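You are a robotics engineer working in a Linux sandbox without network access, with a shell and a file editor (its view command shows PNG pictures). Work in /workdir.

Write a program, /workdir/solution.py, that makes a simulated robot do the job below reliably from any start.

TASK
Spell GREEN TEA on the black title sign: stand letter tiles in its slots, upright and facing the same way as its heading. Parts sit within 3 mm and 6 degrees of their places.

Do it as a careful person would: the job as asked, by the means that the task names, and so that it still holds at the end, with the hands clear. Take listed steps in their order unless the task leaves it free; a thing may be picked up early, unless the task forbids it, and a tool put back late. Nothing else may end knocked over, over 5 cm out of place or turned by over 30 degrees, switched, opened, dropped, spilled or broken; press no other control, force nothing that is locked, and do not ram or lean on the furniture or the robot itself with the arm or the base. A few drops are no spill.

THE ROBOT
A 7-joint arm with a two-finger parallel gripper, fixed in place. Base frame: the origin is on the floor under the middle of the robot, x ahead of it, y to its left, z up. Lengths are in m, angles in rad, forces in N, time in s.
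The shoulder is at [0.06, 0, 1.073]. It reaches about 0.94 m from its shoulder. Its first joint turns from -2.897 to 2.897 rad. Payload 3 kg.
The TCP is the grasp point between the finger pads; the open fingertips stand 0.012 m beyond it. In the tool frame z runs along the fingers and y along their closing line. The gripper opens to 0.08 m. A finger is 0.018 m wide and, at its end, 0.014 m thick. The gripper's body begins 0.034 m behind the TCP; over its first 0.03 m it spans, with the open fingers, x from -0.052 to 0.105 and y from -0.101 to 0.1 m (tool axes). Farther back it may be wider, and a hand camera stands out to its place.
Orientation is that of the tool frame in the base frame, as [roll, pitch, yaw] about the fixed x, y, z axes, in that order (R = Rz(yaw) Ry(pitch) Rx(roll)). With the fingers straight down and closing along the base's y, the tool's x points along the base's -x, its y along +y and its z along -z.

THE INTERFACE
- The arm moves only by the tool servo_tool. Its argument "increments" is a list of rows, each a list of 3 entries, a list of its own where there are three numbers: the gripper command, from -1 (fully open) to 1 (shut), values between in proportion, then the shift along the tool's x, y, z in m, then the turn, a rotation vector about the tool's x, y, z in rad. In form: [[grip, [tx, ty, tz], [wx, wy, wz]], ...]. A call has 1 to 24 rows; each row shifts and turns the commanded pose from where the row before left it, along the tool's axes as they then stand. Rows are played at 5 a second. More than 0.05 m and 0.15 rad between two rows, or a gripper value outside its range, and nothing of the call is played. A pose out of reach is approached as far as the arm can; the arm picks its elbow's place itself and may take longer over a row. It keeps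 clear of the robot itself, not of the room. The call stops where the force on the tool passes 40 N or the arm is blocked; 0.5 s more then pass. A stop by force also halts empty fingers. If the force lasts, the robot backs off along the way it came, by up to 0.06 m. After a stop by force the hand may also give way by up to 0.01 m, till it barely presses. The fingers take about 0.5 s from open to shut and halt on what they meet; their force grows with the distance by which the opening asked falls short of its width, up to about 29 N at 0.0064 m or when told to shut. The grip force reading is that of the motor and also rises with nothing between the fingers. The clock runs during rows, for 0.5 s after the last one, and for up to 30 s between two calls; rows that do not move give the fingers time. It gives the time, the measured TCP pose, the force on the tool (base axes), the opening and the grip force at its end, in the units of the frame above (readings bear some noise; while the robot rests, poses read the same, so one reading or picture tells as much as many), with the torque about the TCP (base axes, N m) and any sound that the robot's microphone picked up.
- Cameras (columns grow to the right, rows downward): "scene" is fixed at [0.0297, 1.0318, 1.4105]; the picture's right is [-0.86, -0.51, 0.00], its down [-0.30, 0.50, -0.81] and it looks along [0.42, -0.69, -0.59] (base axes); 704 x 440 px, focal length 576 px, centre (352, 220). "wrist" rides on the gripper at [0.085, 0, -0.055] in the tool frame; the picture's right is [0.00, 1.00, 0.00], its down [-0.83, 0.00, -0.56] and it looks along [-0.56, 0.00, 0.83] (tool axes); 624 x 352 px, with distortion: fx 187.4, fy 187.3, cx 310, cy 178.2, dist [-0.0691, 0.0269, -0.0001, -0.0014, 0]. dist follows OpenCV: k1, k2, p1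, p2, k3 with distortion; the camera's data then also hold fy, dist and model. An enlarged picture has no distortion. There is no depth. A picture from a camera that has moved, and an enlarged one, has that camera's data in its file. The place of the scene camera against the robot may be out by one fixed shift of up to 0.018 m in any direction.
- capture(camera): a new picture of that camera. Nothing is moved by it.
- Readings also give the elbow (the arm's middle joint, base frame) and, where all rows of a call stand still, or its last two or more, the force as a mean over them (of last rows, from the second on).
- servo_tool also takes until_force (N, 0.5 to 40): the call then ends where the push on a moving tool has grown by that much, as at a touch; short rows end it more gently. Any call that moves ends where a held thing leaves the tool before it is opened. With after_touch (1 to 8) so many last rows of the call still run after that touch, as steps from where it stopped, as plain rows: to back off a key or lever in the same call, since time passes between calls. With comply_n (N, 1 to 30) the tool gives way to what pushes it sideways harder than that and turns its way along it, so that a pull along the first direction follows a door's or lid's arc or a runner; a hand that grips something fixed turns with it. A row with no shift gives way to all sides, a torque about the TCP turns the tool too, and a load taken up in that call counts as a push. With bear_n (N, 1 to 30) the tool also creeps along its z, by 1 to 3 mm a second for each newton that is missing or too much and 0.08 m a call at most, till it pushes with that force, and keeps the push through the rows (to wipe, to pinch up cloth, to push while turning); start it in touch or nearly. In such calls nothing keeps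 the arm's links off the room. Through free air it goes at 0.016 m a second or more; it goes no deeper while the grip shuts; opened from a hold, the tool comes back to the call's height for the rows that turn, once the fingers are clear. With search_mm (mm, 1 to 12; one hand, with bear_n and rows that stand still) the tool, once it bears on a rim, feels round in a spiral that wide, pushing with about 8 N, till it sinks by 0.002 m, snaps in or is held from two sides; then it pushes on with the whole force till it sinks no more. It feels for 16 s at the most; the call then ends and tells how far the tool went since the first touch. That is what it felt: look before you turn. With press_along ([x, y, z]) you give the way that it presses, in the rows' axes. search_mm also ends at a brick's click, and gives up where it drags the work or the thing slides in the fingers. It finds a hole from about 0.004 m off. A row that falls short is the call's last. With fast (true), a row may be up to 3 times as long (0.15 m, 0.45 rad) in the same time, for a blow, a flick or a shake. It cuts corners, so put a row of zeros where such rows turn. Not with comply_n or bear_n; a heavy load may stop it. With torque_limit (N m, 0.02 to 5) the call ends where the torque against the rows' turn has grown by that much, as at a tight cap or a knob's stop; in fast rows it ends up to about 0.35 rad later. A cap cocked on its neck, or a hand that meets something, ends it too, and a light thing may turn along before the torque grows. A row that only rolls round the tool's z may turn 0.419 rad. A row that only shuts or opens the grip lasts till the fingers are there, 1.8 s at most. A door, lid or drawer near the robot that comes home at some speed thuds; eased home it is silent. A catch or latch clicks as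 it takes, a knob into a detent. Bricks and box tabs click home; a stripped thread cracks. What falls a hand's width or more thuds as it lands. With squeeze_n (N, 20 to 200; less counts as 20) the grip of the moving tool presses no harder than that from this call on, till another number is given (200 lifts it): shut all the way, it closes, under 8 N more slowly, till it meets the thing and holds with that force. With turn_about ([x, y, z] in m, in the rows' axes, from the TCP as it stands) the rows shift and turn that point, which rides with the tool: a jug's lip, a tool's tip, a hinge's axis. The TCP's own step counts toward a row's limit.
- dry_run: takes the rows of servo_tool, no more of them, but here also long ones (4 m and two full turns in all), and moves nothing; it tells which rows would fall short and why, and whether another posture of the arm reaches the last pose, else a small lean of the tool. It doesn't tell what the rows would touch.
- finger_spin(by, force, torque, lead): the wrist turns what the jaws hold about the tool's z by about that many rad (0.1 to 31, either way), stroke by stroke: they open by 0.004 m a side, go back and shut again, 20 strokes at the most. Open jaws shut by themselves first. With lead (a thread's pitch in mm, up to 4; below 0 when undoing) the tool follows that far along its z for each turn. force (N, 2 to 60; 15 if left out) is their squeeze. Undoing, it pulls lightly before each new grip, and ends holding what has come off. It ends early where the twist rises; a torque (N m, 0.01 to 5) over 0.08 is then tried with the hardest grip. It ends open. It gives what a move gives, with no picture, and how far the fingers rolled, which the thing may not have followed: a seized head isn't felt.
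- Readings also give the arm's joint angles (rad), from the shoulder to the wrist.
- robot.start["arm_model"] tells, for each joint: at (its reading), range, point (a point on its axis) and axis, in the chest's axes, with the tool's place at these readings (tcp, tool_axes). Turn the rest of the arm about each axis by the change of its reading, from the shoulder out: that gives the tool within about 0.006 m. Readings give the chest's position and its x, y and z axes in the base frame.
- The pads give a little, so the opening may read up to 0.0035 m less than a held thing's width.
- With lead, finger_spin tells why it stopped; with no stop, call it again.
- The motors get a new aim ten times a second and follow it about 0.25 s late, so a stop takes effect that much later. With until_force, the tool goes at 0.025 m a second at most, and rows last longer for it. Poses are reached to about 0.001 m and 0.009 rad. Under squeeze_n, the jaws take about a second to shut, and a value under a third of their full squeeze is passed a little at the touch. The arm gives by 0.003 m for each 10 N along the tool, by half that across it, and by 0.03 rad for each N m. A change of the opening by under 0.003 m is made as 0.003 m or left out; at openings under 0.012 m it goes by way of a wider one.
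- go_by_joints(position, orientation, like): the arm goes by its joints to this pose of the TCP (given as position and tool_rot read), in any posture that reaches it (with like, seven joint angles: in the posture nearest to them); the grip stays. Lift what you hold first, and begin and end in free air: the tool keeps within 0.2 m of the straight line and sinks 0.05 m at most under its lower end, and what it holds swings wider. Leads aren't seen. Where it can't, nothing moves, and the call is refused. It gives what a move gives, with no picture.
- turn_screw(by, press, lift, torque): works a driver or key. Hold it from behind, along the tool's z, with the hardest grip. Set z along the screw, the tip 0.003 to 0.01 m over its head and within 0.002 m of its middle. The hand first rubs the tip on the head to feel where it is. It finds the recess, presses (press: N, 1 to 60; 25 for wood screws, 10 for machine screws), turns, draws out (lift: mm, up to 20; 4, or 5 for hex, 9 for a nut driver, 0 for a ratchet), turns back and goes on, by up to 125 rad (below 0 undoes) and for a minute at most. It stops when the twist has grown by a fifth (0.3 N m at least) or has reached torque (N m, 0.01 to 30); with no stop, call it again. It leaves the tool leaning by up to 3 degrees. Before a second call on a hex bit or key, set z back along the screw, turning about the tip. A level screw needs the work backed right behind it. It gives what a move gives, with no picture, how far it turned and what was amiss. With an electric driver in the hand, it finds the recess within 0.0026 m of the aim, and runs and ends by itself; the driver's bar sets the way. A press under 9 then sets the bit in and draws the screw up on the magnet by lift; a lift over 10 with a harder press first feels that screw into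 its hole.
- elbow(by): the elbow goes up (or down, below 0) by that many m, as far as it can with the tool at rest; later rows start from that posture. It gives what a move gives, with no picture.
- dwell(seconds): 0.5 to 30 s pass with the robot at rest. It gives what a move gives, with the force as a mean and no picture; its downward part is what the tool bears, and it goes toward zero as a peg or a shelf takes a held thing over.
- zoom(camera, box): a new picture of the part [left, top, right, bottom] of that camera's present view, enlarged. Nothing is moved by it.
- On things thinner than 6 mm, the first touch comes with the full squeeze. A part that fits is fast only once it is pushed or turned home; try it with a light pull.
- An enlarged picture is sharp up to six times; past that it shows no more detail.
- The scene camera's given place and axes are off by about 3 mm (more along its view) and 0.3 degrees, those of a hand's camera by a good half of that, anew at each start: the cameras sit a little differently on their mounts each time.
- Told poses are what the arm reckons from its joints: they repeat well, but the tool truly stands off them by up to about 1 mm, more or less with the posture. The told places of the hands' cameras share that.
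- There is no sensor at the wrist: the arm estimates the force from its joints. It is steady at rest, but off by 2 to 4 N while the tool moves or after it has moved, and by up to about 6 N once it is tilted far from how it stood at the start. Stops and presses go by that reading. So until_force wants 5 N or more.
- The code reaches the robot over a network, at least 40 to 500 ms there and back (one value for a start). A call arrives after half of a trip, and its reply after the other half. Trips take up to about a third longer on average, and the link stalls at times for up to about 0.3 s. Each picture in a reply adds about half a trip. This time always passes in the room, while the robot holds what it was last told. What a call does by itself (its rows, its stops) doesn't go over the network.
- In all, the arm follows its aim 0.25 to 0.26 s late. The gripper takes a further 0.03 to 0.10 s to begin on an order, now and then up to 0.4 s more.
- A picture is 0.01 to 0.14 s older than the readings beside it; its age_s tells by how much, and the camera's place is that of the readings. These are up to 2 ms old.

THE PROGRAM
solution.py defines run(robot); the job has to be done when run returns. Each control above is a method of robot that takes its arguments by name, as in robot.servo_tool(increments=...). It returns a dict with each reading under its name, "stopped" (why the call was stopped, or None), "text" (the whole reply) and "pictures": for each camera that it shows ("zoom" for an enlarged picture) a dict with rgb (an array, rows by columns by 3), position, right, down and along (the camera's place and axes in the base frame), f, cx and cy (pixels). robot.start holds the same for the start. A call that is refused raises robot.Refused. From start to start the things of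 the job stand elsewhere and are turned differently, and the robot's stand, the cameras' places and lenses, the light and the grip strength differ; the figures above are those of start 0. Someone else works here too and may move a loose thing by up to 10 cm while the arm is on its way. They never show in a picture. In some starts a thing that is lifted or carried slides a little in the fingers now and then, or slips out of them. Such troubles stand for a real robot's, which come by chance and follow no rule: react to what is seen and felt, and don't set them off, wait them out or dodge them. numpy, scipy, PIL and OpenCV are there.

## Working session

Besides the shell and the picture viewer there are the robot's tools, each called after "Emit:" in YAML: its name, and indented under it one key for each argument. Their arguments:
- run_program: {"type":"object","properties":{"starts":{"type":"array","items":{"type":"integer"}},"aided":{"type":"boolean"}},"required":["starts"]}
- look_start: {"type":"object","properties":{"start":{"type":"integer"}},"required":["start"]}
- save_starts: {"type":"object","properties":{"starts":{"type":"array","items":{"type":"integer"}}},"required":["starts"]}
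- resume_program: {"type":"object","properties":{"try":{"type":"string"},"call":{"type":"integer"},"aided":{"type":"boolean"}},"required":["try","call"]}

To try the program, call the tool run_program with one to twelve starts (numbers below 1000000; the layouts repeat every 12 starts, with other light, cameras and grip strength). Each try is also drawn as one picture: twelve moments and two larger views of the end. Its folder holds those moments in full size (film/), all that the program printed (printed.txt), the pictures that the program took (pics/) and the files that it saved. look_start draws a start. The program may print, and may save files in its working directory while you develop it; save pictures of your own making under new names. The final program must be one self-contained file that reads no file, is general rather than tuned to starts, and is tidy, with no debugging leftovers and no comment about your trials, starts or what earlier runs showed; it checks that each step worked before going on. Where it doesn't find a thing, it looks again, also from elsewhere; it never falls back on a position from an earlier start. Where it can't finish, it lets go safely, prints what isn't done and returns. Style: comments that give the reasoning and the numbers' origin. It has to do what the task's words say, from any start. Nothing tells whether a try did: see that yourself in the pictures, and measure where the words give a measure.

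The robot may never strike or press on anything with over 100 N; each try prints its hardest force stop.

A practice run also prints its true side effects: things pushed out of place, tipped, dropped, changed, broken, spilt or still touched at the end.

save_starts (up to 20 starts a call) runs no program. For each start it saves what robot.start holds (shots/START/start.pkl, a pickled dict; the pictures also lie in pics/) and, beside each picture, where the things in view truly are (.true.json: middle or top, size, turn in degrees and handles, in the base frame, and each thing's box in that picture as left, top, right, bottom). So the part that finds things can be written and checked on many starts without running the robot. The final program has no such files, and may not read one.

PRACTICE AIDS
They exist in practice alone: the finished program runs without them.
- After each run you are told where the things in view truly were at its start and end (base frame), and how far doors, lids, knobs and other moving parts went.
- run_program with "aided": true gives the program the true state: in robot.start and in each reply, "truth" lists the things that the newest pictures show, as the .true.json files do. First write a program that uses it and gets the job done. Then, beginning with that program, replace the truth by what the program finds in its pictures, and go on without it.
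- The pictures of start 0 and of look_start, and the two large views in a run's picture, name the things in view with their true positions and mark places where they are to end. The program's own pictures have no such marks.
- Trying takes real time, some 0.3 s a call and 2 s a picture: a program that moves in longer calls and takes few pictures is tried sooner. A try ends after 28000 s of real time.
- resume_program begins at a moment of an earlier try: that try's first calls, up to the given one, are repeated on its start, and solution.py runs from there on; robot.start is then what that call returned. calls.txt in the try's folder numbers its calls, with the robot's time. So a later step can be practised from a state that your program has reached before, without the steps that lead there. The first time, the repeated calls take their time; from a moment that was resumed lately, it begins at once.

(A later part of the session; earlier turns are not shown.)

```bash
cd /workdir; python3 -c "
import json,pickle
for s in range(12):
  for s2 in (s,s+12):
    d=pickle.load(open(f'shots/{s2}/start.pkl','rb'))
    t=json.load(open(f'shots/{s2}/pics/000_scene.true.json'))['things']
    w=d['pictures']['wrist']
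    print(s2,d['position'],d['pictures']['scene']['position'],d['pictures']['scene']['f'],w['f'],w['position']-d['position'],[ (th['centre'][:2],th['yaw']) for th in t[:2]])
"
python3 -c "
import pickle,numpy as np
from PIL import Image
ims=[pickle.load(open(f'shots/{s}/start.pkl','rb'))['pictures']['wrist']['rgb'] for s in (2,6,9,20)]
Image.fromarray(np.vstack([np.hstack(ims[i:i+2]) for i in (0,2)])).save(f'dev/w.png')
"
```

```text
0 [0.1517, 0.5331, 1.155] [0.0297 1.0318 1.4105] 575.6 187.4 [-0.0842 -0.0008  0.0541] [([0.586, 0.529], -79.0), ([0.816, 0.279], 126.0)]
12 [0.3433, 0.2306, 1.1553] [-0.0757  0.8731  1.4634] 547.0 187.4 [-0.0858  0.0005  0.0543] [([0.586, 0.528], -79.0), ([0.816, 0.279], 126.0)]
1 [0.3138, 0.3696, 1.1266] [-0.0367  0.9653  1.477 ] 537.6 187.4 [-8.61e-02 -1.00e-04  5.43e-02] [([0.576, 0.485], 98.0), ([0.771, 0.242], -19.0)]
13 [0.3874, 0.1356, 1.0781] [-0.2056  0.7144  1.9881] 604.4 187.4 [-0.0857 -0.0009  0.0542] [([0.576, 0.485], 98.0), ([0.771, 0.242], -19.0)]
2 [0.3833, 0.1536, 1.1047] [-0.1159  0.68    1.5239] 496.5 187.4 [-0.0861 -0.0003  0.0543] [([0.712, 0.446], -122.0), ([0.863, 0.282], -43.0)]
14 [0.3987, 0.2776, 1.0513] [-0.1067  0.6324  1.5639] 501.9 187.4 [-0.084   0.0003  0.0543] [([0.711, 0.447], -122.0), ([0.863, 0.283], -43.0)]
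3 [0.2146, 0.4683, 1.0825] [ 0.9779 -0.2121  1.5322] 448.4 187.4 [-0.0856  0.0008  0.0542] [([0.554, 0.555], 77.0), ([0.787, 0.29], -36.0)]
15 [0.1624, 0.458, 1.1542] [ 0.7288 -0.1495  1.7193] 424.4 187.4 [-0.0846  0.0005  0.0544] [([0.554, 0.555], 77.0), ([0.787, 0.29], -36.0)]
4 [0.517, 0.0581, 1.0529] [-0.0866  0.9797  1.4411] 539.6 187.4 [-0.0856 -0.001   0.0542] [([0.602, 0.55], -74.0), ([0.79, 0.233], -41.0)]
16 [0.4595, 0.0734, 1.0542] [ 0.8852 -0.1231  1.5537] 449.6 187.4 [-0.0853 -0.0008  0.0543] [([0.602, 0.55], -74.0), ([0.79, 0.233], -41.0)]
5 [0.5489, 0.0075, 1.0493] [-0.105   0.4674  1.5473] 604.4 187.4 [-0.085   0.0008  0.0542] [([0.521, 0.442], 44.0), ([0.781, 0.064], -49.0)]
17 [0.0542, 0.5538, 1.1055] [ 0.3844 -0.3823  1.528 ] 563.5 187.4 [-0.0851  0.0008  0.0543] [([0.521, 0.442], 44.0), ([0.781, 0.064], -49.0)]
6 [0.2171, 0.47, 1.1259] [ 0.9096 -0.0535  1.588 ] 429.6 187.4 [-0.0856  0.0009  0.0543] [([0.509, 0.467], -34.0), ([0.738, 0.193], -21.0)]
18 [0.1568, 0.3683, 1.0973] [0.9061 0.1984 1.6959] 404.7 187.4 [-0.0842 -0.001   0.0544] [([0.509, 0.467], -34.0), ([0.738, 0.193], -21.0)]
7 [0.3877, 0.3411, 1.1536] [-0.1148  0.9502  1.4623] 555.0 187.4 [-0.084  -0.0005  0.054 ] [([0.504, 0.534], -159.0), ([0.77, 0.249], 129.0)]
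19 [0.2097, 0.3826, 1.1044] [-0.2195  0.9927  1.8877] 604.4 187.4 [-0.0848 -0.0011  0.0543] [([0.504, 0.535], -159.0), ([0.77, 0.249], 129.0)]
8 [0.0996, 0.4453, 1.073] [ 0.6789 -0.2586  1.6838] 486.4 187.4 [-0.086   0.0002  0.0542] [([0.636, 0.481], -179.0), ([0.893, 0.164], -59.0)]
20 [0.4786, 0.0802, 1.062] [-0.0972  0.5481  1.6374] 511.2 187.4 [-0.0847  0.0012  0.0543] [([0.637, 0.481], -179.0), ([0.893, 0.164], -59.0)]
9 [-0.0674, 0.4163, 1.125] [-0.1168  0.9009  1.6079] 604.4 187.4 [-0.0858  0.0004  0.0542] [([0.476, 0.627], 53.0), ([0.786, 0.262], -65.0)]
21 [0.4016, 0.0828, 1.1047] [0.988  0.3672 1.6719] 432.7 187.4 [-0.086   0.0004  0.0546] [([0.477, 0.626], 53.0), ([0.787, 0.262], -65.0)]
10 [0.3957, 0.2273, 1.0535] [0.3168 0.9656 1.6054] 604.4 187.4 [-0.0845  0.0005  0.0541] [([0.532, 0.484], -142.0), ([0.903, 0.117], 133.0)]
22 [0.3618, 0.3233, 1.0679] [0.1267 0.8493 1.6082] 604.4 187.4 [-0.0862  0.      0.0543] [([0.532, 0.483], -142.0), ([0.903, 0.117], 133.0)]
11 [0.1798, 0.4756, 1.0681] [ 0.5769 -0.4237  1.4855] 551.8 187.4 [-0.0857  0.001   0.0541] [([0.609, 0.467], -88.0), ([0.84, 0.113], -51.0)]
23 [0.3316, 0.4103, 1.136] [ 1.0816 -0.0656  1.5958] 434.4 187.4 [-0.0863 -0.0004  0.0541] [([0.608, 0.468], -88.0), ([0.84, 0.113], -51.0)]
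```

View /workdir/dev/w.png

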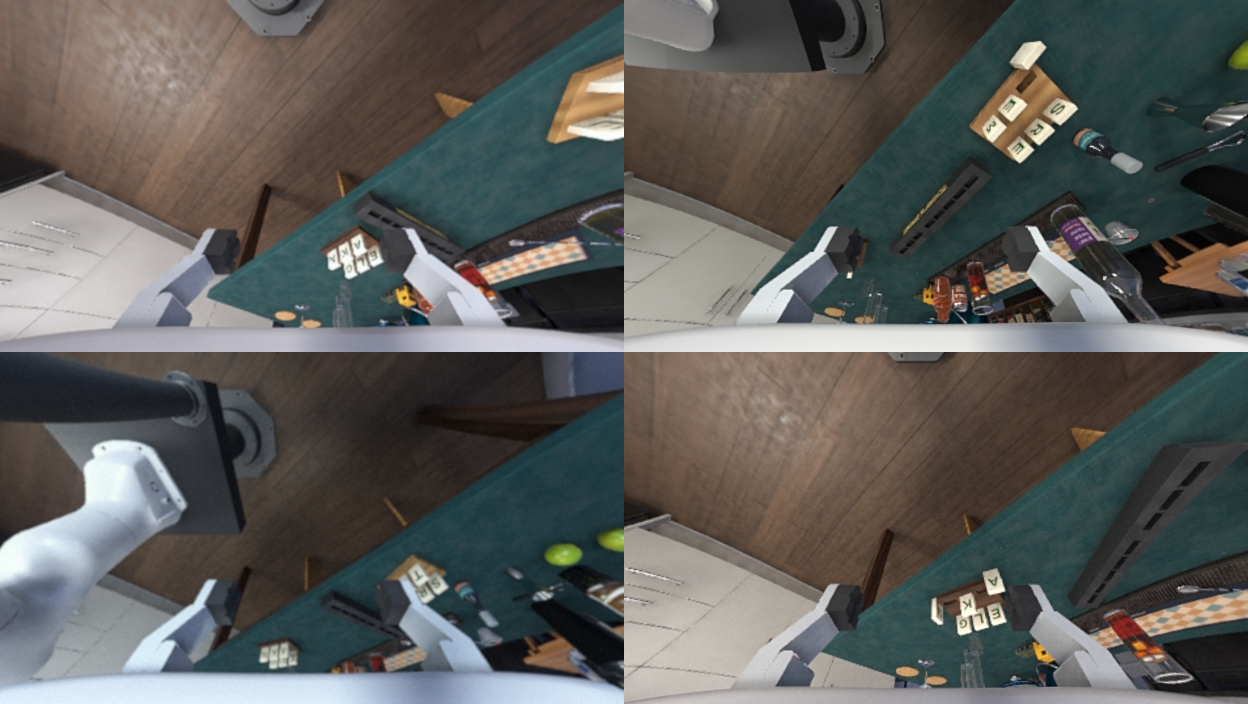

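```bash
cd /workdir; cat > dev/base.py <<'EOF'
import numpy as np, pickle, time
from scipy.spatial.transform import Rotation as Rot

def down(yaw):
    x=np.array([np.cos(yaw),np.sin(yaw),0.]); z=np.array([0,0,-1.])
    return np.column_stack([x,np.cross(z,x),z])

class Arm:
    def __init__(s,robot):
        s.r=robot; s.last=robot.start; s.g=-1; s.log=[]
        s.p=np.array(s.last['position']); s.R=Rot.from_euler('xyz',s.last['tool_rot']).as_matrix()
    def take(s,rep):
        s.last=rep; s.log.append(rep)
        if 'position' in rep:
            s.p=np.array(rep['position']); s.R=Rot.from_euler('xyz',rep['tool_rot']).as_matrix()
        return rep
    def rows(s,p,R,step=0.04,turn=0.13,n=None):
        w=Rot.from_matrix(s.R.T@R).as_rotvec(); d=np.array(p)-s.p
        n=n or max(1,int(np.ceil(max(np.linalg.norm(d)/step,np.linalg.norm(w)/turn))))
        out=[]
        for i in range(n):
            Ri=s.R@Rot.from_rotvec(w*i/n).as_matrix()
            out.append([s.g,(Ri.T@d/n).tolist(),(w/n).tolist()])
        return out
    def move(s,p,R,step=0.04,**kw):
        rows=s.rows(p,R,step)
        for i in range(0,len(rows),24):
            rep=s.take(s.r.servo_tool(increments=rows[i:i+24],**kw))
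        print('move',np.round(p,4),'->',rep['position'],np.round(Rot.from_matrix(s.R.T@R).as_rotvec(),4),rep['stopped'],rep['force'],rep['joint angles'],rep['clock'])
        return rep
    def grip(s,w,**kw):
        s.g=float(1-2*w/0.08)
        rep=s.take(s.r.servo_tool(increments=[[s.g,[0,0,0],[0,0,0]]],**kw))
        print('grip',w,rep['grip_width'],rep['gripper_force'],rep['force'],rep['position'],rep['clock'])
        return rep
    def zoom(s,box,cam='wrist'):
        rep=s.r.zoom(camera=cam,box=list(box)); s.log.append(rep); return rep
EOF
cat dev/base.py > solution.py; cat >> solution.py <<'EOF'

def run(robot):
    a=Arm(robot)
    T=robot.start['truth']
    print(type(T), T[0] if isinstance(T,list) else T)
    sign=[t for t in T if t['name']=='title sign'][0]
    c=np.array(sign['centre']); yaw=np.radians(sign['yaw'])
    ex=np.array([np.cos(yaw),np.sin(yaw),0]); ey=np.array([-ex[1],ex[0],0])
    r=robot.capture(camera='wrist'); print(r['text']); print(r.keys())
    r=a.zoom([130,170,300,360],'scene'); print(r['text']); print({k:(v if k!='rgb' else v.shape) for k,v in r['pictures']['zoom'].items()}); print(r.keys())
    R=down(yaw-np.pi/2)
    r=robot.dry_run(increments=a.rows([0.95,0.2,0.85],R,n=2)); print(r['text']); print(r.keys())
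    r=robot.dry_run(increments=a.rows([0.87,0.2,0.85],R,n=2)); print(r['text'])
    r=robot.dry_run(increments=a.rows([0.6,0.2,0.85],R,n=2)); print(r['text'])
    r=a.move(c-0.085*ey*-1*-1+[0,0,0.17]+0.085*ey,R); print(r['text']); print(r.keys(), r['pictures'].keys())
    r=a.zoom([0,0,624,352]); print(r['text']); print({k:(v if k!='rgb' else v.shape) for k,v in r['pictures']['zoom'].items()})
    r=a.zoom([150,40,470,220]); print({k:(v if k!='rgb' else v.shape) for k,v in r['pictures']['zoom'].items()})
    r=a.zoom([260,80,360,140]); print({k:(v if k!='rgb' else v.shape) for k,v in r['pictures']['zoom'].items()})
    r=a.zoom([260,60,360,160]); print({k:(v if k!='rgb' else v.shape) for k,v in r['pictures']['zoom'].items()})
    r=a.move(c+0.06*ey+[0,0,0.08],R)
    r=a.zoom([150,0,470,180])
    tile=[t for t in T if t['name']=='letter m tile'][0]
    tc=np.array(tile['centre']); ty=np.radians(tile['yaw'])
    R=down(ty+np.pi)
    a.move(a.p+[0,0,0.06],a.R)
    a.grip(0.036)
    a.move(tc+[0,0,0.12],R)
    a.zoom([200,60,420,260])
    a.move(tc+[0,0,0.06],R)
    a.zoom([200,100,420,320])
    a.move(tc+[0,0,0.018],R,step=0.015)
    a.zoom([200,150,420,340])
    a.grip(0.0)
    a.zoom([200,150,420,340])
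    a.move(tc+[0,0,0.12],R,step=0.02)
    a.zoom([200,150,420,340])
    R=down(yaw+np.pi)
    s=c-ex*0.160
    a.move(s+[0,0,0.13],R)
    a.zoom([200,100,420,320])
    a.move(s+[0,0,0.075],R)
    a.zoom([200,100,420,320])
    r=a.move(s+[0,0,0.02],R,step=0.005,until_force=7); print(r['text'])
    a.zoom([200,100,420,320])
    a.grip(0.036)
    a.move(s+[0,0,0.13],R)
    pickle.dump(a.log,open('log.pkl','wb'))
EOF
```

```text
(no output)
```

Emit:
run_program:
  starts: [0]
  aided: true

```text
start 0: the program ran to its end; ended at 25 s after 33 calls; force stops 0; side effects: none; picture: runs/004_start0/film.png
truly, at the start (base frame, m): title sign middle [0.586, 0.529, 0.818], turned -79.0 degrees; letter g tile middle [0.816, 0.279, 0.829], turned 126.0 degrees; letter r tile middle [0.353, 0.69, 0.836], turned -51.0 degrees; letter e tile middle [0.294, 0.642, 0.836], turned -51.0 degrees; letter e tile middle [0.383, 0.653, 0.836], turned -51.0 degrees; letter n tile middle [0.74, 0.194, 0.836], turned -48.0 degrees; letter t tile middle [0.264, 0.678, 0.836], turned -51.0 degrees; letter e tile middle [0.734, 0.315, 0.836], turned -48.0 degrees; letter a tile middle [0.72, 0.152, 0.829], turned 124.0 degrees; letter m tile middle [0.324, 0.605, 0.836], turned -51.0 degrees; oak letter rack middle [0.324, 0.666, 0.808], turned -51.0 degrees; letter s tile middle [0.323, 0.726, 0.836], turned -51.0 degrees
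truly, at the end (base frame, m): title sign middle [0.586, 0.529, 0.818], turned -79.0 degrees; letter r tile middle [0.353, 0.69, 0.836], turned -51.0 degrees; letter e tile middle [0.294, 0.642, 0.836], turned -51.0 degrees; letter e tile middle [0.383, 0.653, 0.836], turned -51.0 degrees; letter t tile middle [0.264, 0.678, 0.836], turned -51.0 degrees; letter e tile middle [0.734, 0.315, 0.836], turned -48.0 degrees; letter m tile middle [0.509, 0.67, 0.829], turned -73.0 degrees; letter s tile middle [0.323, 0.726, 0.836], turned -51.0 degrees; oak letter rack middle [0.324, 0.666, 0.808], turned -51.0 degrees; green liqueur bottle middle [0.576, 0.91, 0.967], turned -57.0 degrees; bottle cap middle [0.354, 0.869, 0.916], turned -35.0 degrees; rubber bar mat middle [0.759, 0.743, 0.807], turned -41.0 degrees; highball glass middle [0.828, 0.687, 0.887], turned -45.0 degrees; long bar spoon middle [0.672, 0.946, 0.835], turned 100.0 degrees; printed bar runner middle [0.878, 0.875, 0.801], turned -43.0 degrees; small shaker cap middle [0.946, 0.574, 0.934], turned -67.0 degrees
: 0.049, 'rgb': (350, 624, 3)}
{'position': array([0.504 , 0.5121, 1.0424]), 'right': array([-0.1877,  0.9822, -0.0011]), 'down': array([0.8124, 0.1559, 0.5619]), 'along': array([ 0.5521,  0.1046, -0.8272]), 'f': 634.1, 'cx': 311.2, 'cy': 411.6, 'age_s': 0.039, 'rgb': (350, 624, 3)}
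move [0.6449 0.5404 0.898 ] -> [0.646, 0.5396, 0.8974] [-0.0016 -0.     -0.0034] None [-1.4, 0.6, 0.9] [0.806, 1.094, -0.136, 0.798, 0.127, 1.258, 0.515] 5.6
move [0.646  0.5396 0.9574] -> [0.6448, 0.5393, 0.9574] [0.0022 0.003  0.002 ] None [0.5, -1.4, -1.5] [0.803, 1.045, -0.136, 0.733, 0.119, 1.367, 0.52] 6.8
grip 0.036 0.0363 0.1 [0.4, -1.4, -1.3] [0.6449, 0.5394, 0.9572] 8.0
move [0.324 0.605 0.956] -> [0.3237, 0.6039, 0.9553] [0.0036 0.004  0.0005] None [-1.0, -0.9, 0.6] [1.41, 0.466, -0.283, 1.749, 0.148, 0.946, 1.958] 10.4
move [0.324 0.605 0.896] -> [0.3239, 0.6064, 0.8969] [-0.0036  0.      0.0055] None [-0.6, 1.0, 1.5] [1.386, 0.559, -0.253, 1.761, 0.182, 0.846, 1.934] 11.7
move [0.324 0.605 0.854] -> [0.3238, 0.6047, 0.8535] [-0.0036 -0.002  -0.0035] None [-1.5, -0.3, 1.7] [1.396, 0.632, -0.264, 1.772, 0.225, 0.77, 1.915] 13.1
grip 0.0 0.0141 29.2 [-1.6, -0.4, 2.1] [0.324, 0.6045, 0.8535] 14.2
move [0.324 0.605 0.956] -> [0.3233, 0.6043, 0.956] [-0.0036 -0.     -0.0055] None [-0.3, 0.6, -2.7] [1.414, 0.469, -0.29, 1.742, 0.162, 0.956, 1.955] 16.2
move [0.5555 0.6861 0.948 ] -> [0.5025, 0.6687, 0.9506] [ 0.0032 -0.0072  0.1112] None [-0.6, 0.9, -0.5] [1.258, 1.299, -1.037, 0.534, 0.983, 1.548, 2.073] 18.8
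move [0.5555 0.6861 0.893 ] -> [0.5052, 0.6688, 0.9473] [ 0.0062 -0.0073  0.1052] None [-1.0, -0.1, 0.3] [1.236, 1.337, -1.103, 0.471, 1.054, 1.569, 2.093] 20.0
move [0.5555 0.6861 0.838 ] -> [0.5092, 0.6691, 0.9341] [ 0.0101 -0.0105  0.0962] None [-0.6, 0.5, -1.1] [1.236, 1.358, -1.115, 0.478, 1.077, 1.546, 2.091] 22.4
clock: 22.4
position: [0.5092, 0.6691, 0.9341]
tool_rot: [3.131, -0.01, 1.859]
force: [-0.6, 0.5, -1.1]
wrist_torque: [0.07, -0.14, 0.14]
grip_width: 0.0141
gripper_force: 29.0
joint angles: [1.236, 1.358, -1.115, 0.478, 1.077, 1.546, 2.091]
elbow: [0.2341, 0.2739, 1.104]
joints allow a turn about the tool's z of: [0.0, 0.0]
chest position: [0.0002, 0.0, 1.073]
chest axes: [[1.0, 0.0, 0.0], [0.0, 1.0, 0.0], [0.0, 0.0, 1.0]]
grip 0.036 0.0359 0.0 [-0.7, 0.4, -0.7] [0.5091, 0.6692, 0.9341] 23.8
move [0.5555 0.6861 0.948 ] -> [0.5091, 0.6692, 0.934] [ 0.0101 -0.0105  0.0962] None [-0.6, 0.4, -0.7] [1.236, 1.358, -1.115, 0.478, 1.075, 1.546, 2.091] 24.6
```

```bash
cd /workdir/runs/004_start0; ls . pics; head -c 6000 printed.txt; cat calls.txt | head -20
```

```text
.:
calls.txt
film
film.png
log.pkl
pics
printed.txt
solution.py

pics:
000_scene.json
000_scene.png
000_wrist.json
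000_wrist.png
001_wrist.json
001_wrist.png
002_zoom.json
002_zoom.png
007_zoom.json
007_zoom.png
008_zoom.json
008_zoom.png
009_zoom.json
009_zoom.png
010_zoom.json
010_zoom.png
013_zoom.json
013_zoom.png
017_zoom.json
017_zoom.png
020_zoom.json
020_zoom.png
022_zoom.json
022_zoom.png
024_zoom.json
024_zoom.png
026_zoom.json
026_zoom.png
029_zoom.json
029_zoom.png
031_zoom.json
031_zoom.png
034_zoom.json
034_zoom.png
<class 'list'> {'name': 'title sign', 'centre': [0.586, 0.529, 0.818], 'size': [0.39, 0.062, 0.036], 'yaw': -79.0, 'tilt': 0, 'foot_top_z': [0.8, 0.836]}
taken
dict_keys(['stopped', 'text', 'taken', 'truth', 'pictures'])
2.32 times; it has an f, cx and cy of its own
{'position': array([0.0297, 1.0318, 1.4105]), 'right': array([-0.8572, -0.5149,  0.    ]), 'down': array([-0.3022,  0.5032, -0.8096]), 'along': array([ 0.4169, -0.694 , -0.587 ]), 'f': 1333.1, 'cx': 669.3, 'cy': 115.8, 'age_s': 0.03, 'rgb': (440, 704, 3)}
dict_keys(['stopped', 'text', '2.32 times; it has an f, cx and cy of its own', 'truth', 'pictures'])
would fall short: row 2 (row 2: the arm is stretched; short by 0.142 m and 0.035 rad; no clear posture reaches the last pose from here)
dict_keys(['stopped', 'text', 'would fall short', 'truth', 'pictures'])
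would fall short: row 2 (row 2: the arm is stretched; short by 0.037 m and 0.0 rad; no clear posture reaches the last pose from here; it does with the tool turned by [0.105, -0.506, 0.0] rad about the base axes)
every row is in reach
move [0.586 0.529 0.988] -> [0.5863, 0.5298, 0.9895] [-0.0006 -0.002  -0.0014] None [-2.5, 0.2, 1.0] [0.895, 0.73, -0.159, 1.208, 0.113, 1.215, 0.545] 3.6
clock: 3.6
position: [0.5863, 0.5298, 0.9895]
tool_rot: [-3.141, -0.002, -2.951]
force: [-2.5, 0.2, 1.0]
wrist_torque: [0.15, -0.34, 0.07]
grip_width: 0.0799
gripper_force: 0.0
joint angles: [0.895, 0.73, -0.159, 1.208, 0.113, 1.215, 0.545]
elbow: [0.24, 0.203, 1.254]
joints allow a turn about the tool's z of: [1.745, -4.538]
chest position: [0.0, -0.0001, 1.073]
chest axes: [[1.0, 0.0, 0.0002], [0.0, 1.0, 0.0001], [-0.0002, -0.0001, 1.0]]
dict_keys(['stopped', 'text', 'clock', 'position', 'tool_rot', 'force', 'wrist_torque', 'grip_width', 'gripper_force', 'joint angles', 'elbow', "joints allow a turn about the tool's z of", 'chest position', 'chest axes', 'truth', 'pictures']) dict_keys([])
0.95 times; it has an f, cx and cy of its own
{'position': array([0.5039, 0.5125, 1.0427]), 'right': array([-0.1879,  0.9822, -0.0013]), 'down': array([0.8135, 0.1564, 0.5602]), 'along': array([ 0.5505,  0.1042, -0.8283]), 'f': 178.7, 'cx': 309.1, 'cy': 177.2, 'age_s': 0.023, 'rgb': (350, 624, 3)}
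{'position': array([0.5039, 0.5122, 1.0423]), 'right': array([-0.1881,  0.9821, -0.0012]), 'down': array([0.8129, 0.1563, 0.5611]), 'along': array([ 0.5513,  0.1046, -0.8278]), 'f': 348.1, 'cx': 310.4, 'cy': 269.2, 'age_s': 0.049, 'rgb': (350, 624, 3)}
{'position': array([0.504 , 0.5121, 1.0424]), 'right': array([-0.1878,  0.9822, -0.0011]), 'down': array([0.8126, 0.156 , 0.5616]), 'along': array([ 0.5518,  0.1046, -0.8274]), 'f': 1057.8, 'cx': 311.2, 'cy': 566.8, 'age_s': 0.049, 'rgb': (350, 624, 3)}
{'position': array([0.504 , 0.5121, 1.0424]), 'right': array([-0.1877,  0.9822, -0.0011]), 'down': array([0.8124, 0.1559, 0.5619]), 'along': array([ 0.5521,  0.1046, -0.8272]), 'f': 634.1, 'cx': 311.2, 'cy': 411.6, 'age_s': 0.039, 'rgb': (350, 624, 3)}
move [0.6449 0.5404 0.898 ] -> [0.646, 0.5396, 0.8974] [-0.0016 -0.     -0.0034] None [-1.4, 0.6, 0.9] [0.806, 1.094, -0.136, 0.798, 0.127, 1.258, 0.515] 5.6
move [0.646  0.5396 0.9574] -> [0.6448, 0.5393, 0.9574] [0.0022 0.003  0.002 ] None [0.5, -1.4, -1.5] [0.803, 1.045, -0.136, 0.733, 0.119, 1.367, 0.52] 6.8
grip 0.036 0.0363 0.1 [0.4, -1.4, -1.3] [0.6449, 0.5394, 0.9572] 8.0
move [0.324 0.605 0.956] -> [0.3237, 0.6039, 0.9553] [0.0036 0.004  0.0005] None [-1.0, -0.9, 0.6] [1.41, 0.466, -0.283, 1.749, 0.148, 0.946, 1.958] 10.4
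move [0.324 0.605 0.896] -> [0.3239, 0.6064, 0.8969] [-0.0036  0.      0.0055] None [-0.6, 1.0, 1.5] [1.386, 0.559, -0.253, 1.761, 0.182, 0.846, 1.934] 11.7
move [0.324 0.605 0.854] -> [0.3238, 0.6047, 0.8535] [-0.0036 -0.002  -0.0035] None [-1.5, -0.3, 1.7] [1.396, 0.632, -0.264, 1.772, 0.225, 0.77, 1.915] 13.1
grip 0.0 0.0141 29.2 [-1.6, -0.4, 2.1] [0.324, 0.6045, 0.8535] 14.2
move [0.324 0.605 0.956] -> [0.3233, 0.6043, 0.956] [-0.0036 -0.     -0.0055] None [-0.3, 0.6, -2.7] [1.414, 0.469, -0.29, 1.742, 0.162, 0.956, 1.955] 16.2
move [0.5555 0.6861 0.948 ] -> [0.5025, 0.6687, 0.9506] [ 0.0032 -0.0072  0.1112] None [-0.6, 0.9, -0.5] [1.258, 1.299, -1.037, 0.534, 0.983, 1.548, 2.073] 18.8
move [0.5555 0.6861 0.893 ] -> [0.5052, 0.6688, 0.9473] [ 0.0062 -0.0073  0.1052] None [-1.0, -0.1, 0.3] [1.236, 1.337, -1.103, 0.471, 1.054, 1.569, 2.093] 20.0
move [0.5555 0.6861 0.838 ] -> [0.5092, 0.6691, 0.9341] [ 0.0101 -0.0105  0.0962] None [-0.6, 0.5, -1.1] [1.236, 1.358, -1.115, 0.478, 1.077, 1.546, 2.091] 22.4
clock: 22.4
position: [0.5092, 0.6691, 0.9341]
tool_rot: [3.131, -0.01, 1.859]
force: [-0.6, 0.5, -1.1]
wrist_torque: [0.07, -0.14, 0.14]
grip_width: 0.0141
gripper_force: 29.0
joint angles: [1.236, 1.358, -1.115, 0.478, 1.077, 1.546, 2.091]
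elbow: [0.2341, 0.2739, 1.104]
joints allow a turn about the tool's z of: [0.0, 0.0]
chest position: [0.0002, 0.0, 1.073]
chest axes: [[1.0, 0.0, 0.0], [0.0, 1.0, 0.0], [0.0, 0.0, 1.0]]
grip 0.036 0.0359 0.0 [-0.7, 0.4, -0.7] [0.5091, 0.6692, 0.9341] 23.8
move [0.5555 0.6861 0.948 ] -> [0.5091, 0.6692, 0.934] [ 0.0101 -0.0105  0.0962] None [-0.6, 0.4, -0.7] [1.236, 1.358, -1.115, 0.478, 1.075, 1.546, 2.091] 24.6
1 0.1 s capture
2 0.2 s zoom
3 0.4 s dry_run
4 0.5 s dry_run
5 0.6 s dry_run
6 3.6 s servo_tool
7 3.8 s zoom
8 3.9 s zoom
9 4.1 s zoom
10 4.3 s zoom
11 5.6 s servo_tool
12 5.7 s zoom
13 6.8 s servo_tool
14 8.0 s servo_tool
15 10.4 s servo_tool
16 10.6 s zoom
17 11.7 s servo_tool
18 11.8 s zoom
19 13.1 s servo_tool
20 13.2 s zoom
```

```bash
cd /workdir; cat > dev/mont.py <<'EOF'
import sys, numpy as np
from PIL import Image, ImageDraw
out=sys.argv[1]; cols=int(sys.argv[2]); fs=sys.argv[3:]
ims=[Image.open(f).convert('RGB') for f in fs]
w=max(i.width for i in ims); h=max(i.height for i in ims)
rows=(len(ims)+cols-1)//cols
M=Image.new('RGB',(w*cols,h*rows))
for k,i in enumerate(ims):
    ImageDraw.Draw(i).text((3,3),fs[k].split('/')[-1],fill=(255,255,0))
    M.paste(i,((k%cols)*w,(k//cols)*h))
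M.save(out)
EOF
cd runs/004_start0/pics; python3 ../../../dev/mont.py /workdir/dev/m.png 2 008_zoom.png 009_zoom.png 013_zoom.png 017_zoom.png 020_zoom.png 022_zoom.png 024_zoom.png 026_zoom.png
```

```text
(no output)
```

View /workdir/dev/m.png

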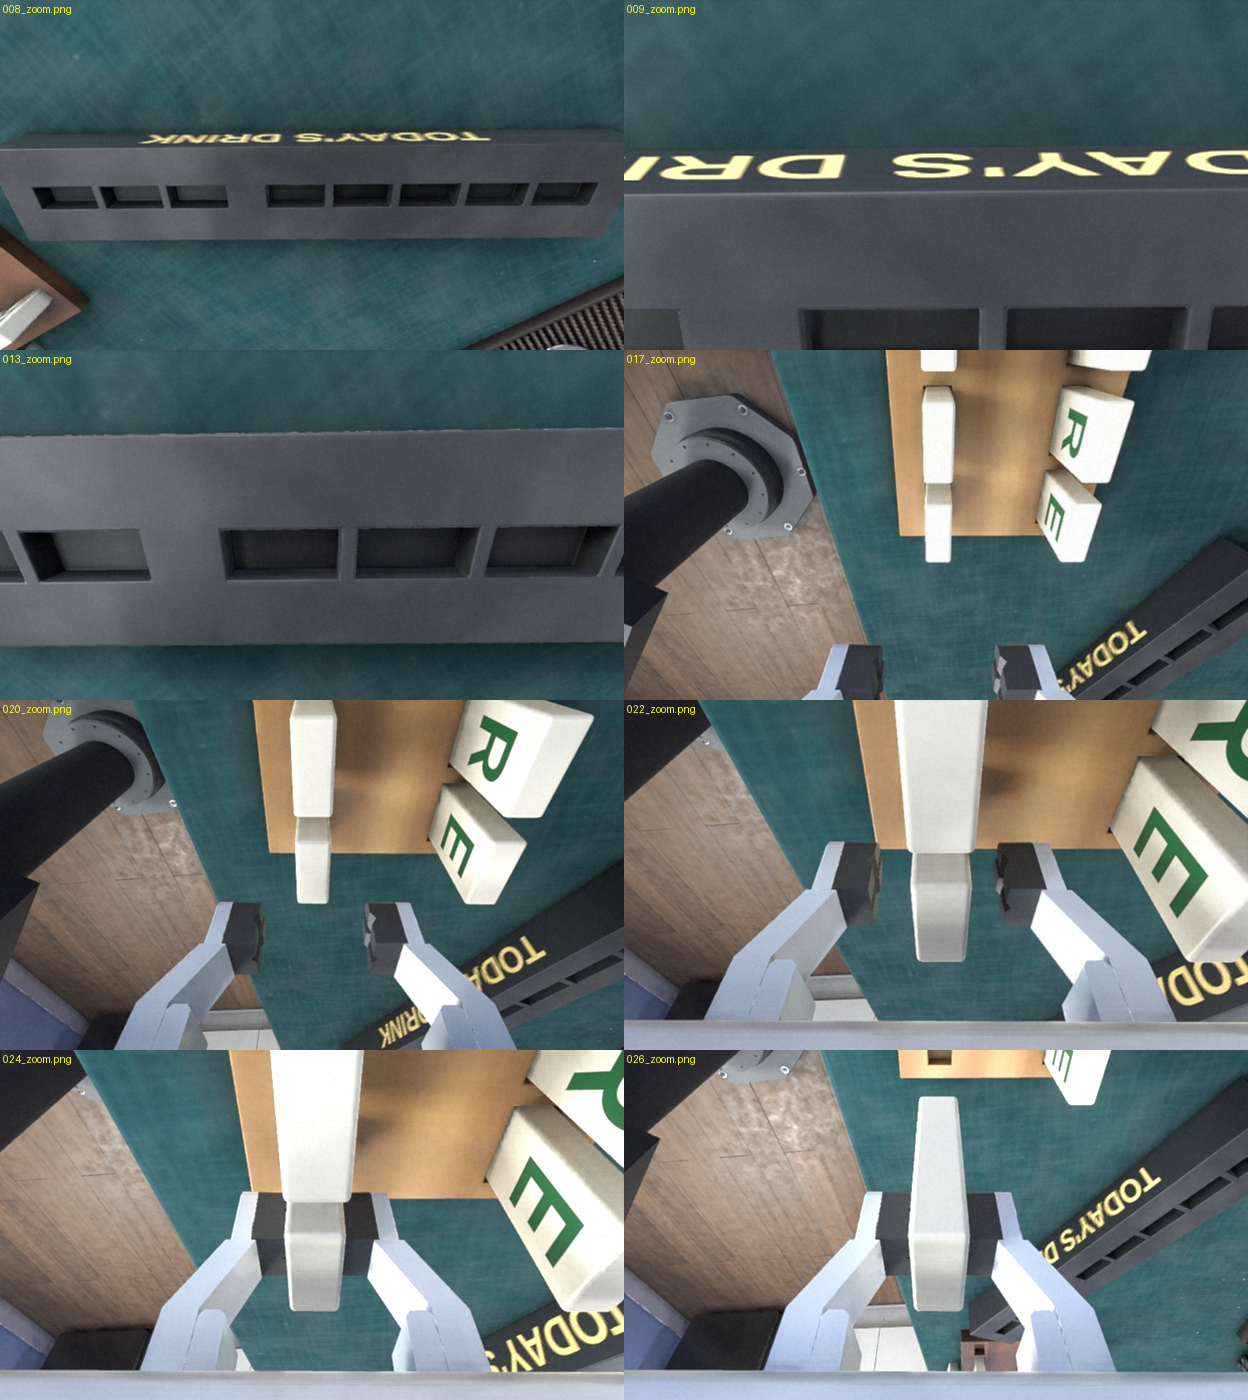

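```bash
cd /workdir; cat > dev/u.py <<'EOF'
import json, numpy as np, cv2, pickle
from PIL import Image
def load(path):
    d=json.load(open(path.replace('.png','.json'))); d['rgb']=np.array(Image.open(path).convert('RGB'))
    for k in ('position','right','down','along'): d[k]=np.array(d[k])
    return d
def proj(c,P):
    Q=(np.asarray(P)-c['position']); x=Q@c['right']; y=Q@c['down']; z=Q@c['along']
    x=x/z;y=y/z
    if 'dist' in c:
        k1,k2,p1,p2,k3=c['dist']; r2=x*x+y*y; s=1+k1*r2+k2*r2*r2
        x,y=x*s+2*p1*x*y+p2*(r2+2*x*x), y*s+p1*(r2+2*y*y)+2*p2*x*y
    return np.stack([c['f']*x+c['cx'],c.get('fy',c['f'])*y+c['cy']],-1)
def rect(c,o,ex,ey,us,vs,off=0.5):
    P=o+us[None,:,None]*ex+vs[:,None,None]*ey
    uv=(proj(c,P)-off).astype(np.float32)
    return cv2.remap(c['rgb'],uv[...,0],uv[...,1],cv2.INTER_LINEAR)
EOF
python3 - <<'EOF'
import sys; sys.path.insert(0,'/workdir/dev')
from u import *
from scipy.ndimage import gaussian_filter1d as g
from scipy.signal import find_peaks
y=np.radians(-79); ex=np.array([np.cos(y),np.sin(y),0]); ey=np.array([-ex[1],ex[0],0]); o=np.array([0.586,0.529,0.836])
us=np.arange(-0.21,0.21,0.00025); vs=np.arange(0.045,-0.045,-0.00025)
ims=[]
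for n in ('008','013','010'):
    c=load(f'/workdir/runs/004_start0/pics/{n}_zoom.png'); r=rect(c,o,ex,ey,us,vs); ims.append(r)
    G=r.mean(2)
    p=G[(abs(vs-0.002)<0.003)].mean(0); d=g(p,1.5,order=1); k,_=find_peaks(abs(d),height=1.0)
    print(n,[(round(us[i]*1000,2),round(d[i],1)) for i in k])
    p=G[:,(abs(us-0.012)<0.01)].mean(1); d=g(p,1.5,order=1); k,_=find_peaks(abs(d),height=0.7)
    print(n,[(round(vs[i]*1000,2),round(d[i],1)) for i in k])
Image.fromarray(np.clip(np.vstack(ims)*1.8,0,255).astype(np.uint8)).save('/workdir/dev/m.png')
# finger positions over starts
import pickle
for s in range(24):
    d=pickle.load(open(f'/workdir/shots/{s}/start.pkl','rb')); w=d['pictures']['wrist']
    from scipy.spatial.transform import Rotation as Rot
    R=Rot.from_euler('xyz',d['tool_rot']).as_matrix()
    print(s,np.round(1000*(R.T@(w['position']-d['position'])-[0.085,0,-0.055]),1),np.round(R.T@w['along'],4),np.round(R.T@w['right'],4))
ims=[cv2.resize(pickle.load(open(f'/workdir/shots/{s}/start.pkl','rb'))['pictures']['wrist']['rgb'][220:285,190:250],None,fx=4,fy=4,interpolation=cv2.INTER_CUBIC) for s in range(12)]
for i in ims: i[:,::40]=(255,0,0); i[::40]=(255,0,0)
Image.fromarray(np.vstack([np.hstack(ims[:6]),np.hstack(ims[6:])])).save('/workdir/dev/m2.png')
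EOF
```

```text
008 [(np.float64(-195.0), np.float64(6.4)), (np.float64(-177.0), np.float64(1.3)), (np.float64(-175.25), np.float64(-7.3)), (np.float64(-138.75), np.float64(8.7)), (np.float64(-135.0), np.float64(1.4)), (np.float64(-133.25), np.float64(-7.0)), (np.float64(-127.75), np.float64(-1.1)), (np.float64(-96.75), np.float64(9.1)), (np.float64(-93.0), np.float64(1.1)), (np.float64(-91.5), np.float64(-6.4)), (np.float64(-89.0), np.float64(-1.1)), (np.float64(-86.0), np.float64(-1.9)), (np.float64(-55.0), np.float64(8.9)), (np.float64(-49.75), np.float64(-5.1)), (np.float64(-46.75), np.float64(-3.6)), (np.float64(-13.25), np.float64(9.6)), (np.float64(-7.75), np.float64(-7.7)), (np.float64(24.25), np.float64(-1.1)), (np.float64(27.0), np.float64(4.1)), (np.float64(29.0), np.float64(7.0)), (np.float64(53.5), np.float64(-7.0)), (np.float64(82.0), np.float64(-1.1)), (np.float64(84.0), np.float64(-4.0)), (np.float64(87.75), np.float64(1.0)), (np.float64(90.5), np.float64(11.1)), (np.float64(95.0), np.float64(-9.2)), (np.float64(123.25), np.float64(-5.2)), (np.float64(132.0), np.float64(11.0)), (np.float64(136.5), np.float64(-9.5)), (np.float64(162.25), np.float64(-4.4)), (np.float64(173.5), np.float64(10.5)), (np.float64(192.25), np.float64(-4.5)), (np.float64(196.75), np.float64(-6.3))]
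008 [(np.float64(31.5), np.float64(4.7)), (np.float64(9.75), np.float64(1.2)), (np.float64(8.25), np.float64(-8.4)), (np.float64(5.75), np.float64(-1.9)), (np.float64(2.5), np.float64(2.2)), (np.float64(-6.75), np.float64(7.0)), (np.float64(-28.75), np.float64(1.4)), (np.float64(-30.0), np.float64(-3.7)), (np.float64(-32.25), np.float64(13.3)), (np.float64(-33.5), np.float64(-5.1)), (np.float64(-34.25), np.float64(5.7)), (np.float64(-36.75), np.float64(-14.2)), (np.float64(-39.75), np.float64(0.8)), (np.float64(-41.5), np.float64(0.9))]
013 [(np.float64(-95.25), np.float64(13.3)), (np.float64(-91.5), np.float64(3.7)), (np.float64(-90.25), np.float64(-11.0)), (np.float64(-83.75), np.float64(-1.4)), (np.float64(-81.25), np.float64(3.1)), (np.float64(-80.25), np.float64(-2.4)), (np.float64(-53.75), np.float64(10.3)), (np.float64(-49.75), np.float64(2.8)), (np.float64(-48.75), np.float64(-9.1)), (np.float64(-45.25), np.float64(-1.6)), (np.float64(-43.5), np.float64(-1.9)), (np.float64(-12.5), np.float64(10.4)), (np.float64(-8.5), np.float64(1.1)), (np.float64(-6.5), np.float64(-10.8)), (np.float64(22.25), np.float64(-1.7)), (np.float64(25.25), np.float64(-1.1)), (np.float64(26.25), np.float64(2.9)), (np.float64(29.5), np.float64(9.0)), (np.float64(53.5), np.float64(-7.5)), (np.float64(80.25), np.float64(-6.7)), (np.float64(90.25), np.float64(15.7)), (np.float64(94.75), np.float64(-13.0)), (np.float64(99.25), np.float64(-5.8))]
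013 [(np.float64(31.25), np.float64(6.4)), (np.float64(9.25), np.float64(2.6)), (np.float64(8.25), np.float64(-10.3)), (np.float64(5.25), np.float64(-1.9)), (np.float64(4.25), np.float64(1.4)), (np.float64(-6.5), np.float64(9.7)), (np.float64(-28.75), np.float64(4.0)), (np.float64(-29.75), np.float64(-11.4))]
010 [(np.float64(-106.25), np.float64(4.2)), (np.float64(-96.75), np.float64(11.2)), (np.float64(-92.75), np.float64(1.6)), (np.float64(-91.75), np.float64(-8.4)), (np.float64(-88.0), np.float64(-1.7)), (np.float64(-55.0), np.float64(11.1)), (np.float64(-51.0), np.float64(1.2)), (np.float64(-49.75), np.float64(-6.0)), (np.float64(-47.25), np.float64(-3.4)), (np.float64(-13.25), np.float64(12.3)), (np.float64(-9.0), np.float64(1.0)), (np.float64(-7.5), np.float64(-14.2)), (np.float64(24.25), np.float64(-1.4)), (np.float64(27.0), np.float64(5.4)), (np.float64(29.0), np.float64(8.3)), (np.float64(53.5), np.float64(-11.0)), (np.float64(84.0), np.float64(-3.6)), (np.float64(86.75), np.float64(1.1)), (np.float64(90.5), np.float64(14.9)), (np.float64(95.0), np.float64(-12.9)), (np.float64(108.75), np.float64(-8.6))]
010 [(np.float64(29.0), np.float64(24.0)), (np.float64(9.25), np.float64(2.2)), (np.float64(8.25), np.float64(-11.8)), (np.float64(5.0), np.float64(-2.1)), (np.float64(2.25), np.float64(4.0)), (np.float64(-6.75), np.float64(8.0)), (np.float64(-29.0), np.float64(4.2)), (np.float64(-30.0), np.float64(-7.4)), (np.float64(-32.5), np.float64(16.6)), (np.float64(-33.5), np.float64(-8.7)), (np.float64(-34.5), np.float64(9.9)), (np.float64(-35.25), np.float64(-3.0)), (np.float64(-36.75), np.float64(-18.1))]
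0 [-0.8 -0.7  0.9] [-5.630e-01 -1.000e-04  8.264e-01] [-6.e-04  1.e+00 -4.e-04]
1 [ 1.1 -0.2  0.7] [-5.612e-01  8.000e-04  8.277e-01] [1.9e-03 1.0e+00 4.0e-04]
2 [ 1.1 -0.3  0.7] [-0.5616  0.0009  0.8273] [-0.0011  1.     -0.0016]
3 [0.6 0.9 0.8] [-0.5626 -0.0018  0.8267] [-5.0e-04  1.0e+00  1.8e-03]
4 [ 0.6 -0.9  0.8] [-5.621e-01  5.000e-04  8.270e-01] [-9.0e-04  1.0e+00 -1.2e-03]
5 [0.  0.6 0.8] [-5.624e-01 -7.000e-04  8.269e-01] [0.0013 1.     0.0017]
6 [0.6 1.  0.7] [-0.5624  0.      0.8269] [0.0019 1.     0.0012]
7 [-1.1 -0.7  0.8] [-0.5626  0.0015  0.8267] [-1.0e-04  1.0e+00 -1.9e-03]
8 [1.1 0.1 1. ] [-5.627e-01 -7.000e-04  8.267e-01] [-8.e-04  1.e+00  2.e-04]
9 [0.7 0.6 0.6] [-0.5628  0.0011  0.8266] [-7.0e-04  1.0e+00 -1.8e-03]
10 [-0.5  0.5  0.9] [-5.614e-01  8.000e-04  8.275e-01] [ 6.e-04  1.e+00 -6.e-04]
11 [0.7 1.  0.9] [-0.5634  0.0023  0.8261] [ 0.0016  1.     -0.0016]
12 [0.8 0.5 0.7] [-0.5623  0.0017  0.827 ] [ 0.0011  1.     -0.0012]
13 [ 0.7 -0.9  0.8] [-0.5626  0.0011  0.8267] [ 2.0e-04  1.0e+00 -1.1e-03]
14 [-1.1  0.4  0.5] [-5.613e-01 -8.000e-04  8.276e-01] [-1.9e-03  1.0e+00 -4.0e-04]
15 [-0.4  0.6  0.6] [-0.5614 -0.0011  0.8275] [-7.e-04  1.e+00  8.e-04]
16 [ 0.2 -0.9  0.5] [-0.5612  0.0018  0.8277] [ 9.0e-04  1.0e+00 -1.7e-03]
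17 [0.1 0.9 0.7] [-0.5625  0.0013  0.8268] [ 1.5e-03  1.0e+00 -6.0e-04]
18 [-0.7 -1.1  0.8] [-5.628e-01  3.000e-04  8.266e-01] [1.e-03 1.e+00 3.e-04]
19 [-0.2 -1.1  0.7] [-0.5625  0.0032  0.8268] [ 0.0025  1.     -0.0022]
20 [-0.3  1.3  0.7] [-0.5614 -0.0021  0.8276] [-0.0016  1.      0.0015]
21 [1.1 0.3 0.6] [-5.624e-01  5.000e-04  8.270e-01] [-3.e-04  1.e+00 -7.e-04]
22 [1.2 0.1 0.7] [-5.623e-01 -8.000e-04  8.270e-01] [-8.e-04  1.e+00  4.e-04]
23 [ 1.3 -0.4  0.9] [-0.5627  0.001   0.8266] [ 4.e-04  1.e+00 -9.e-04]
```

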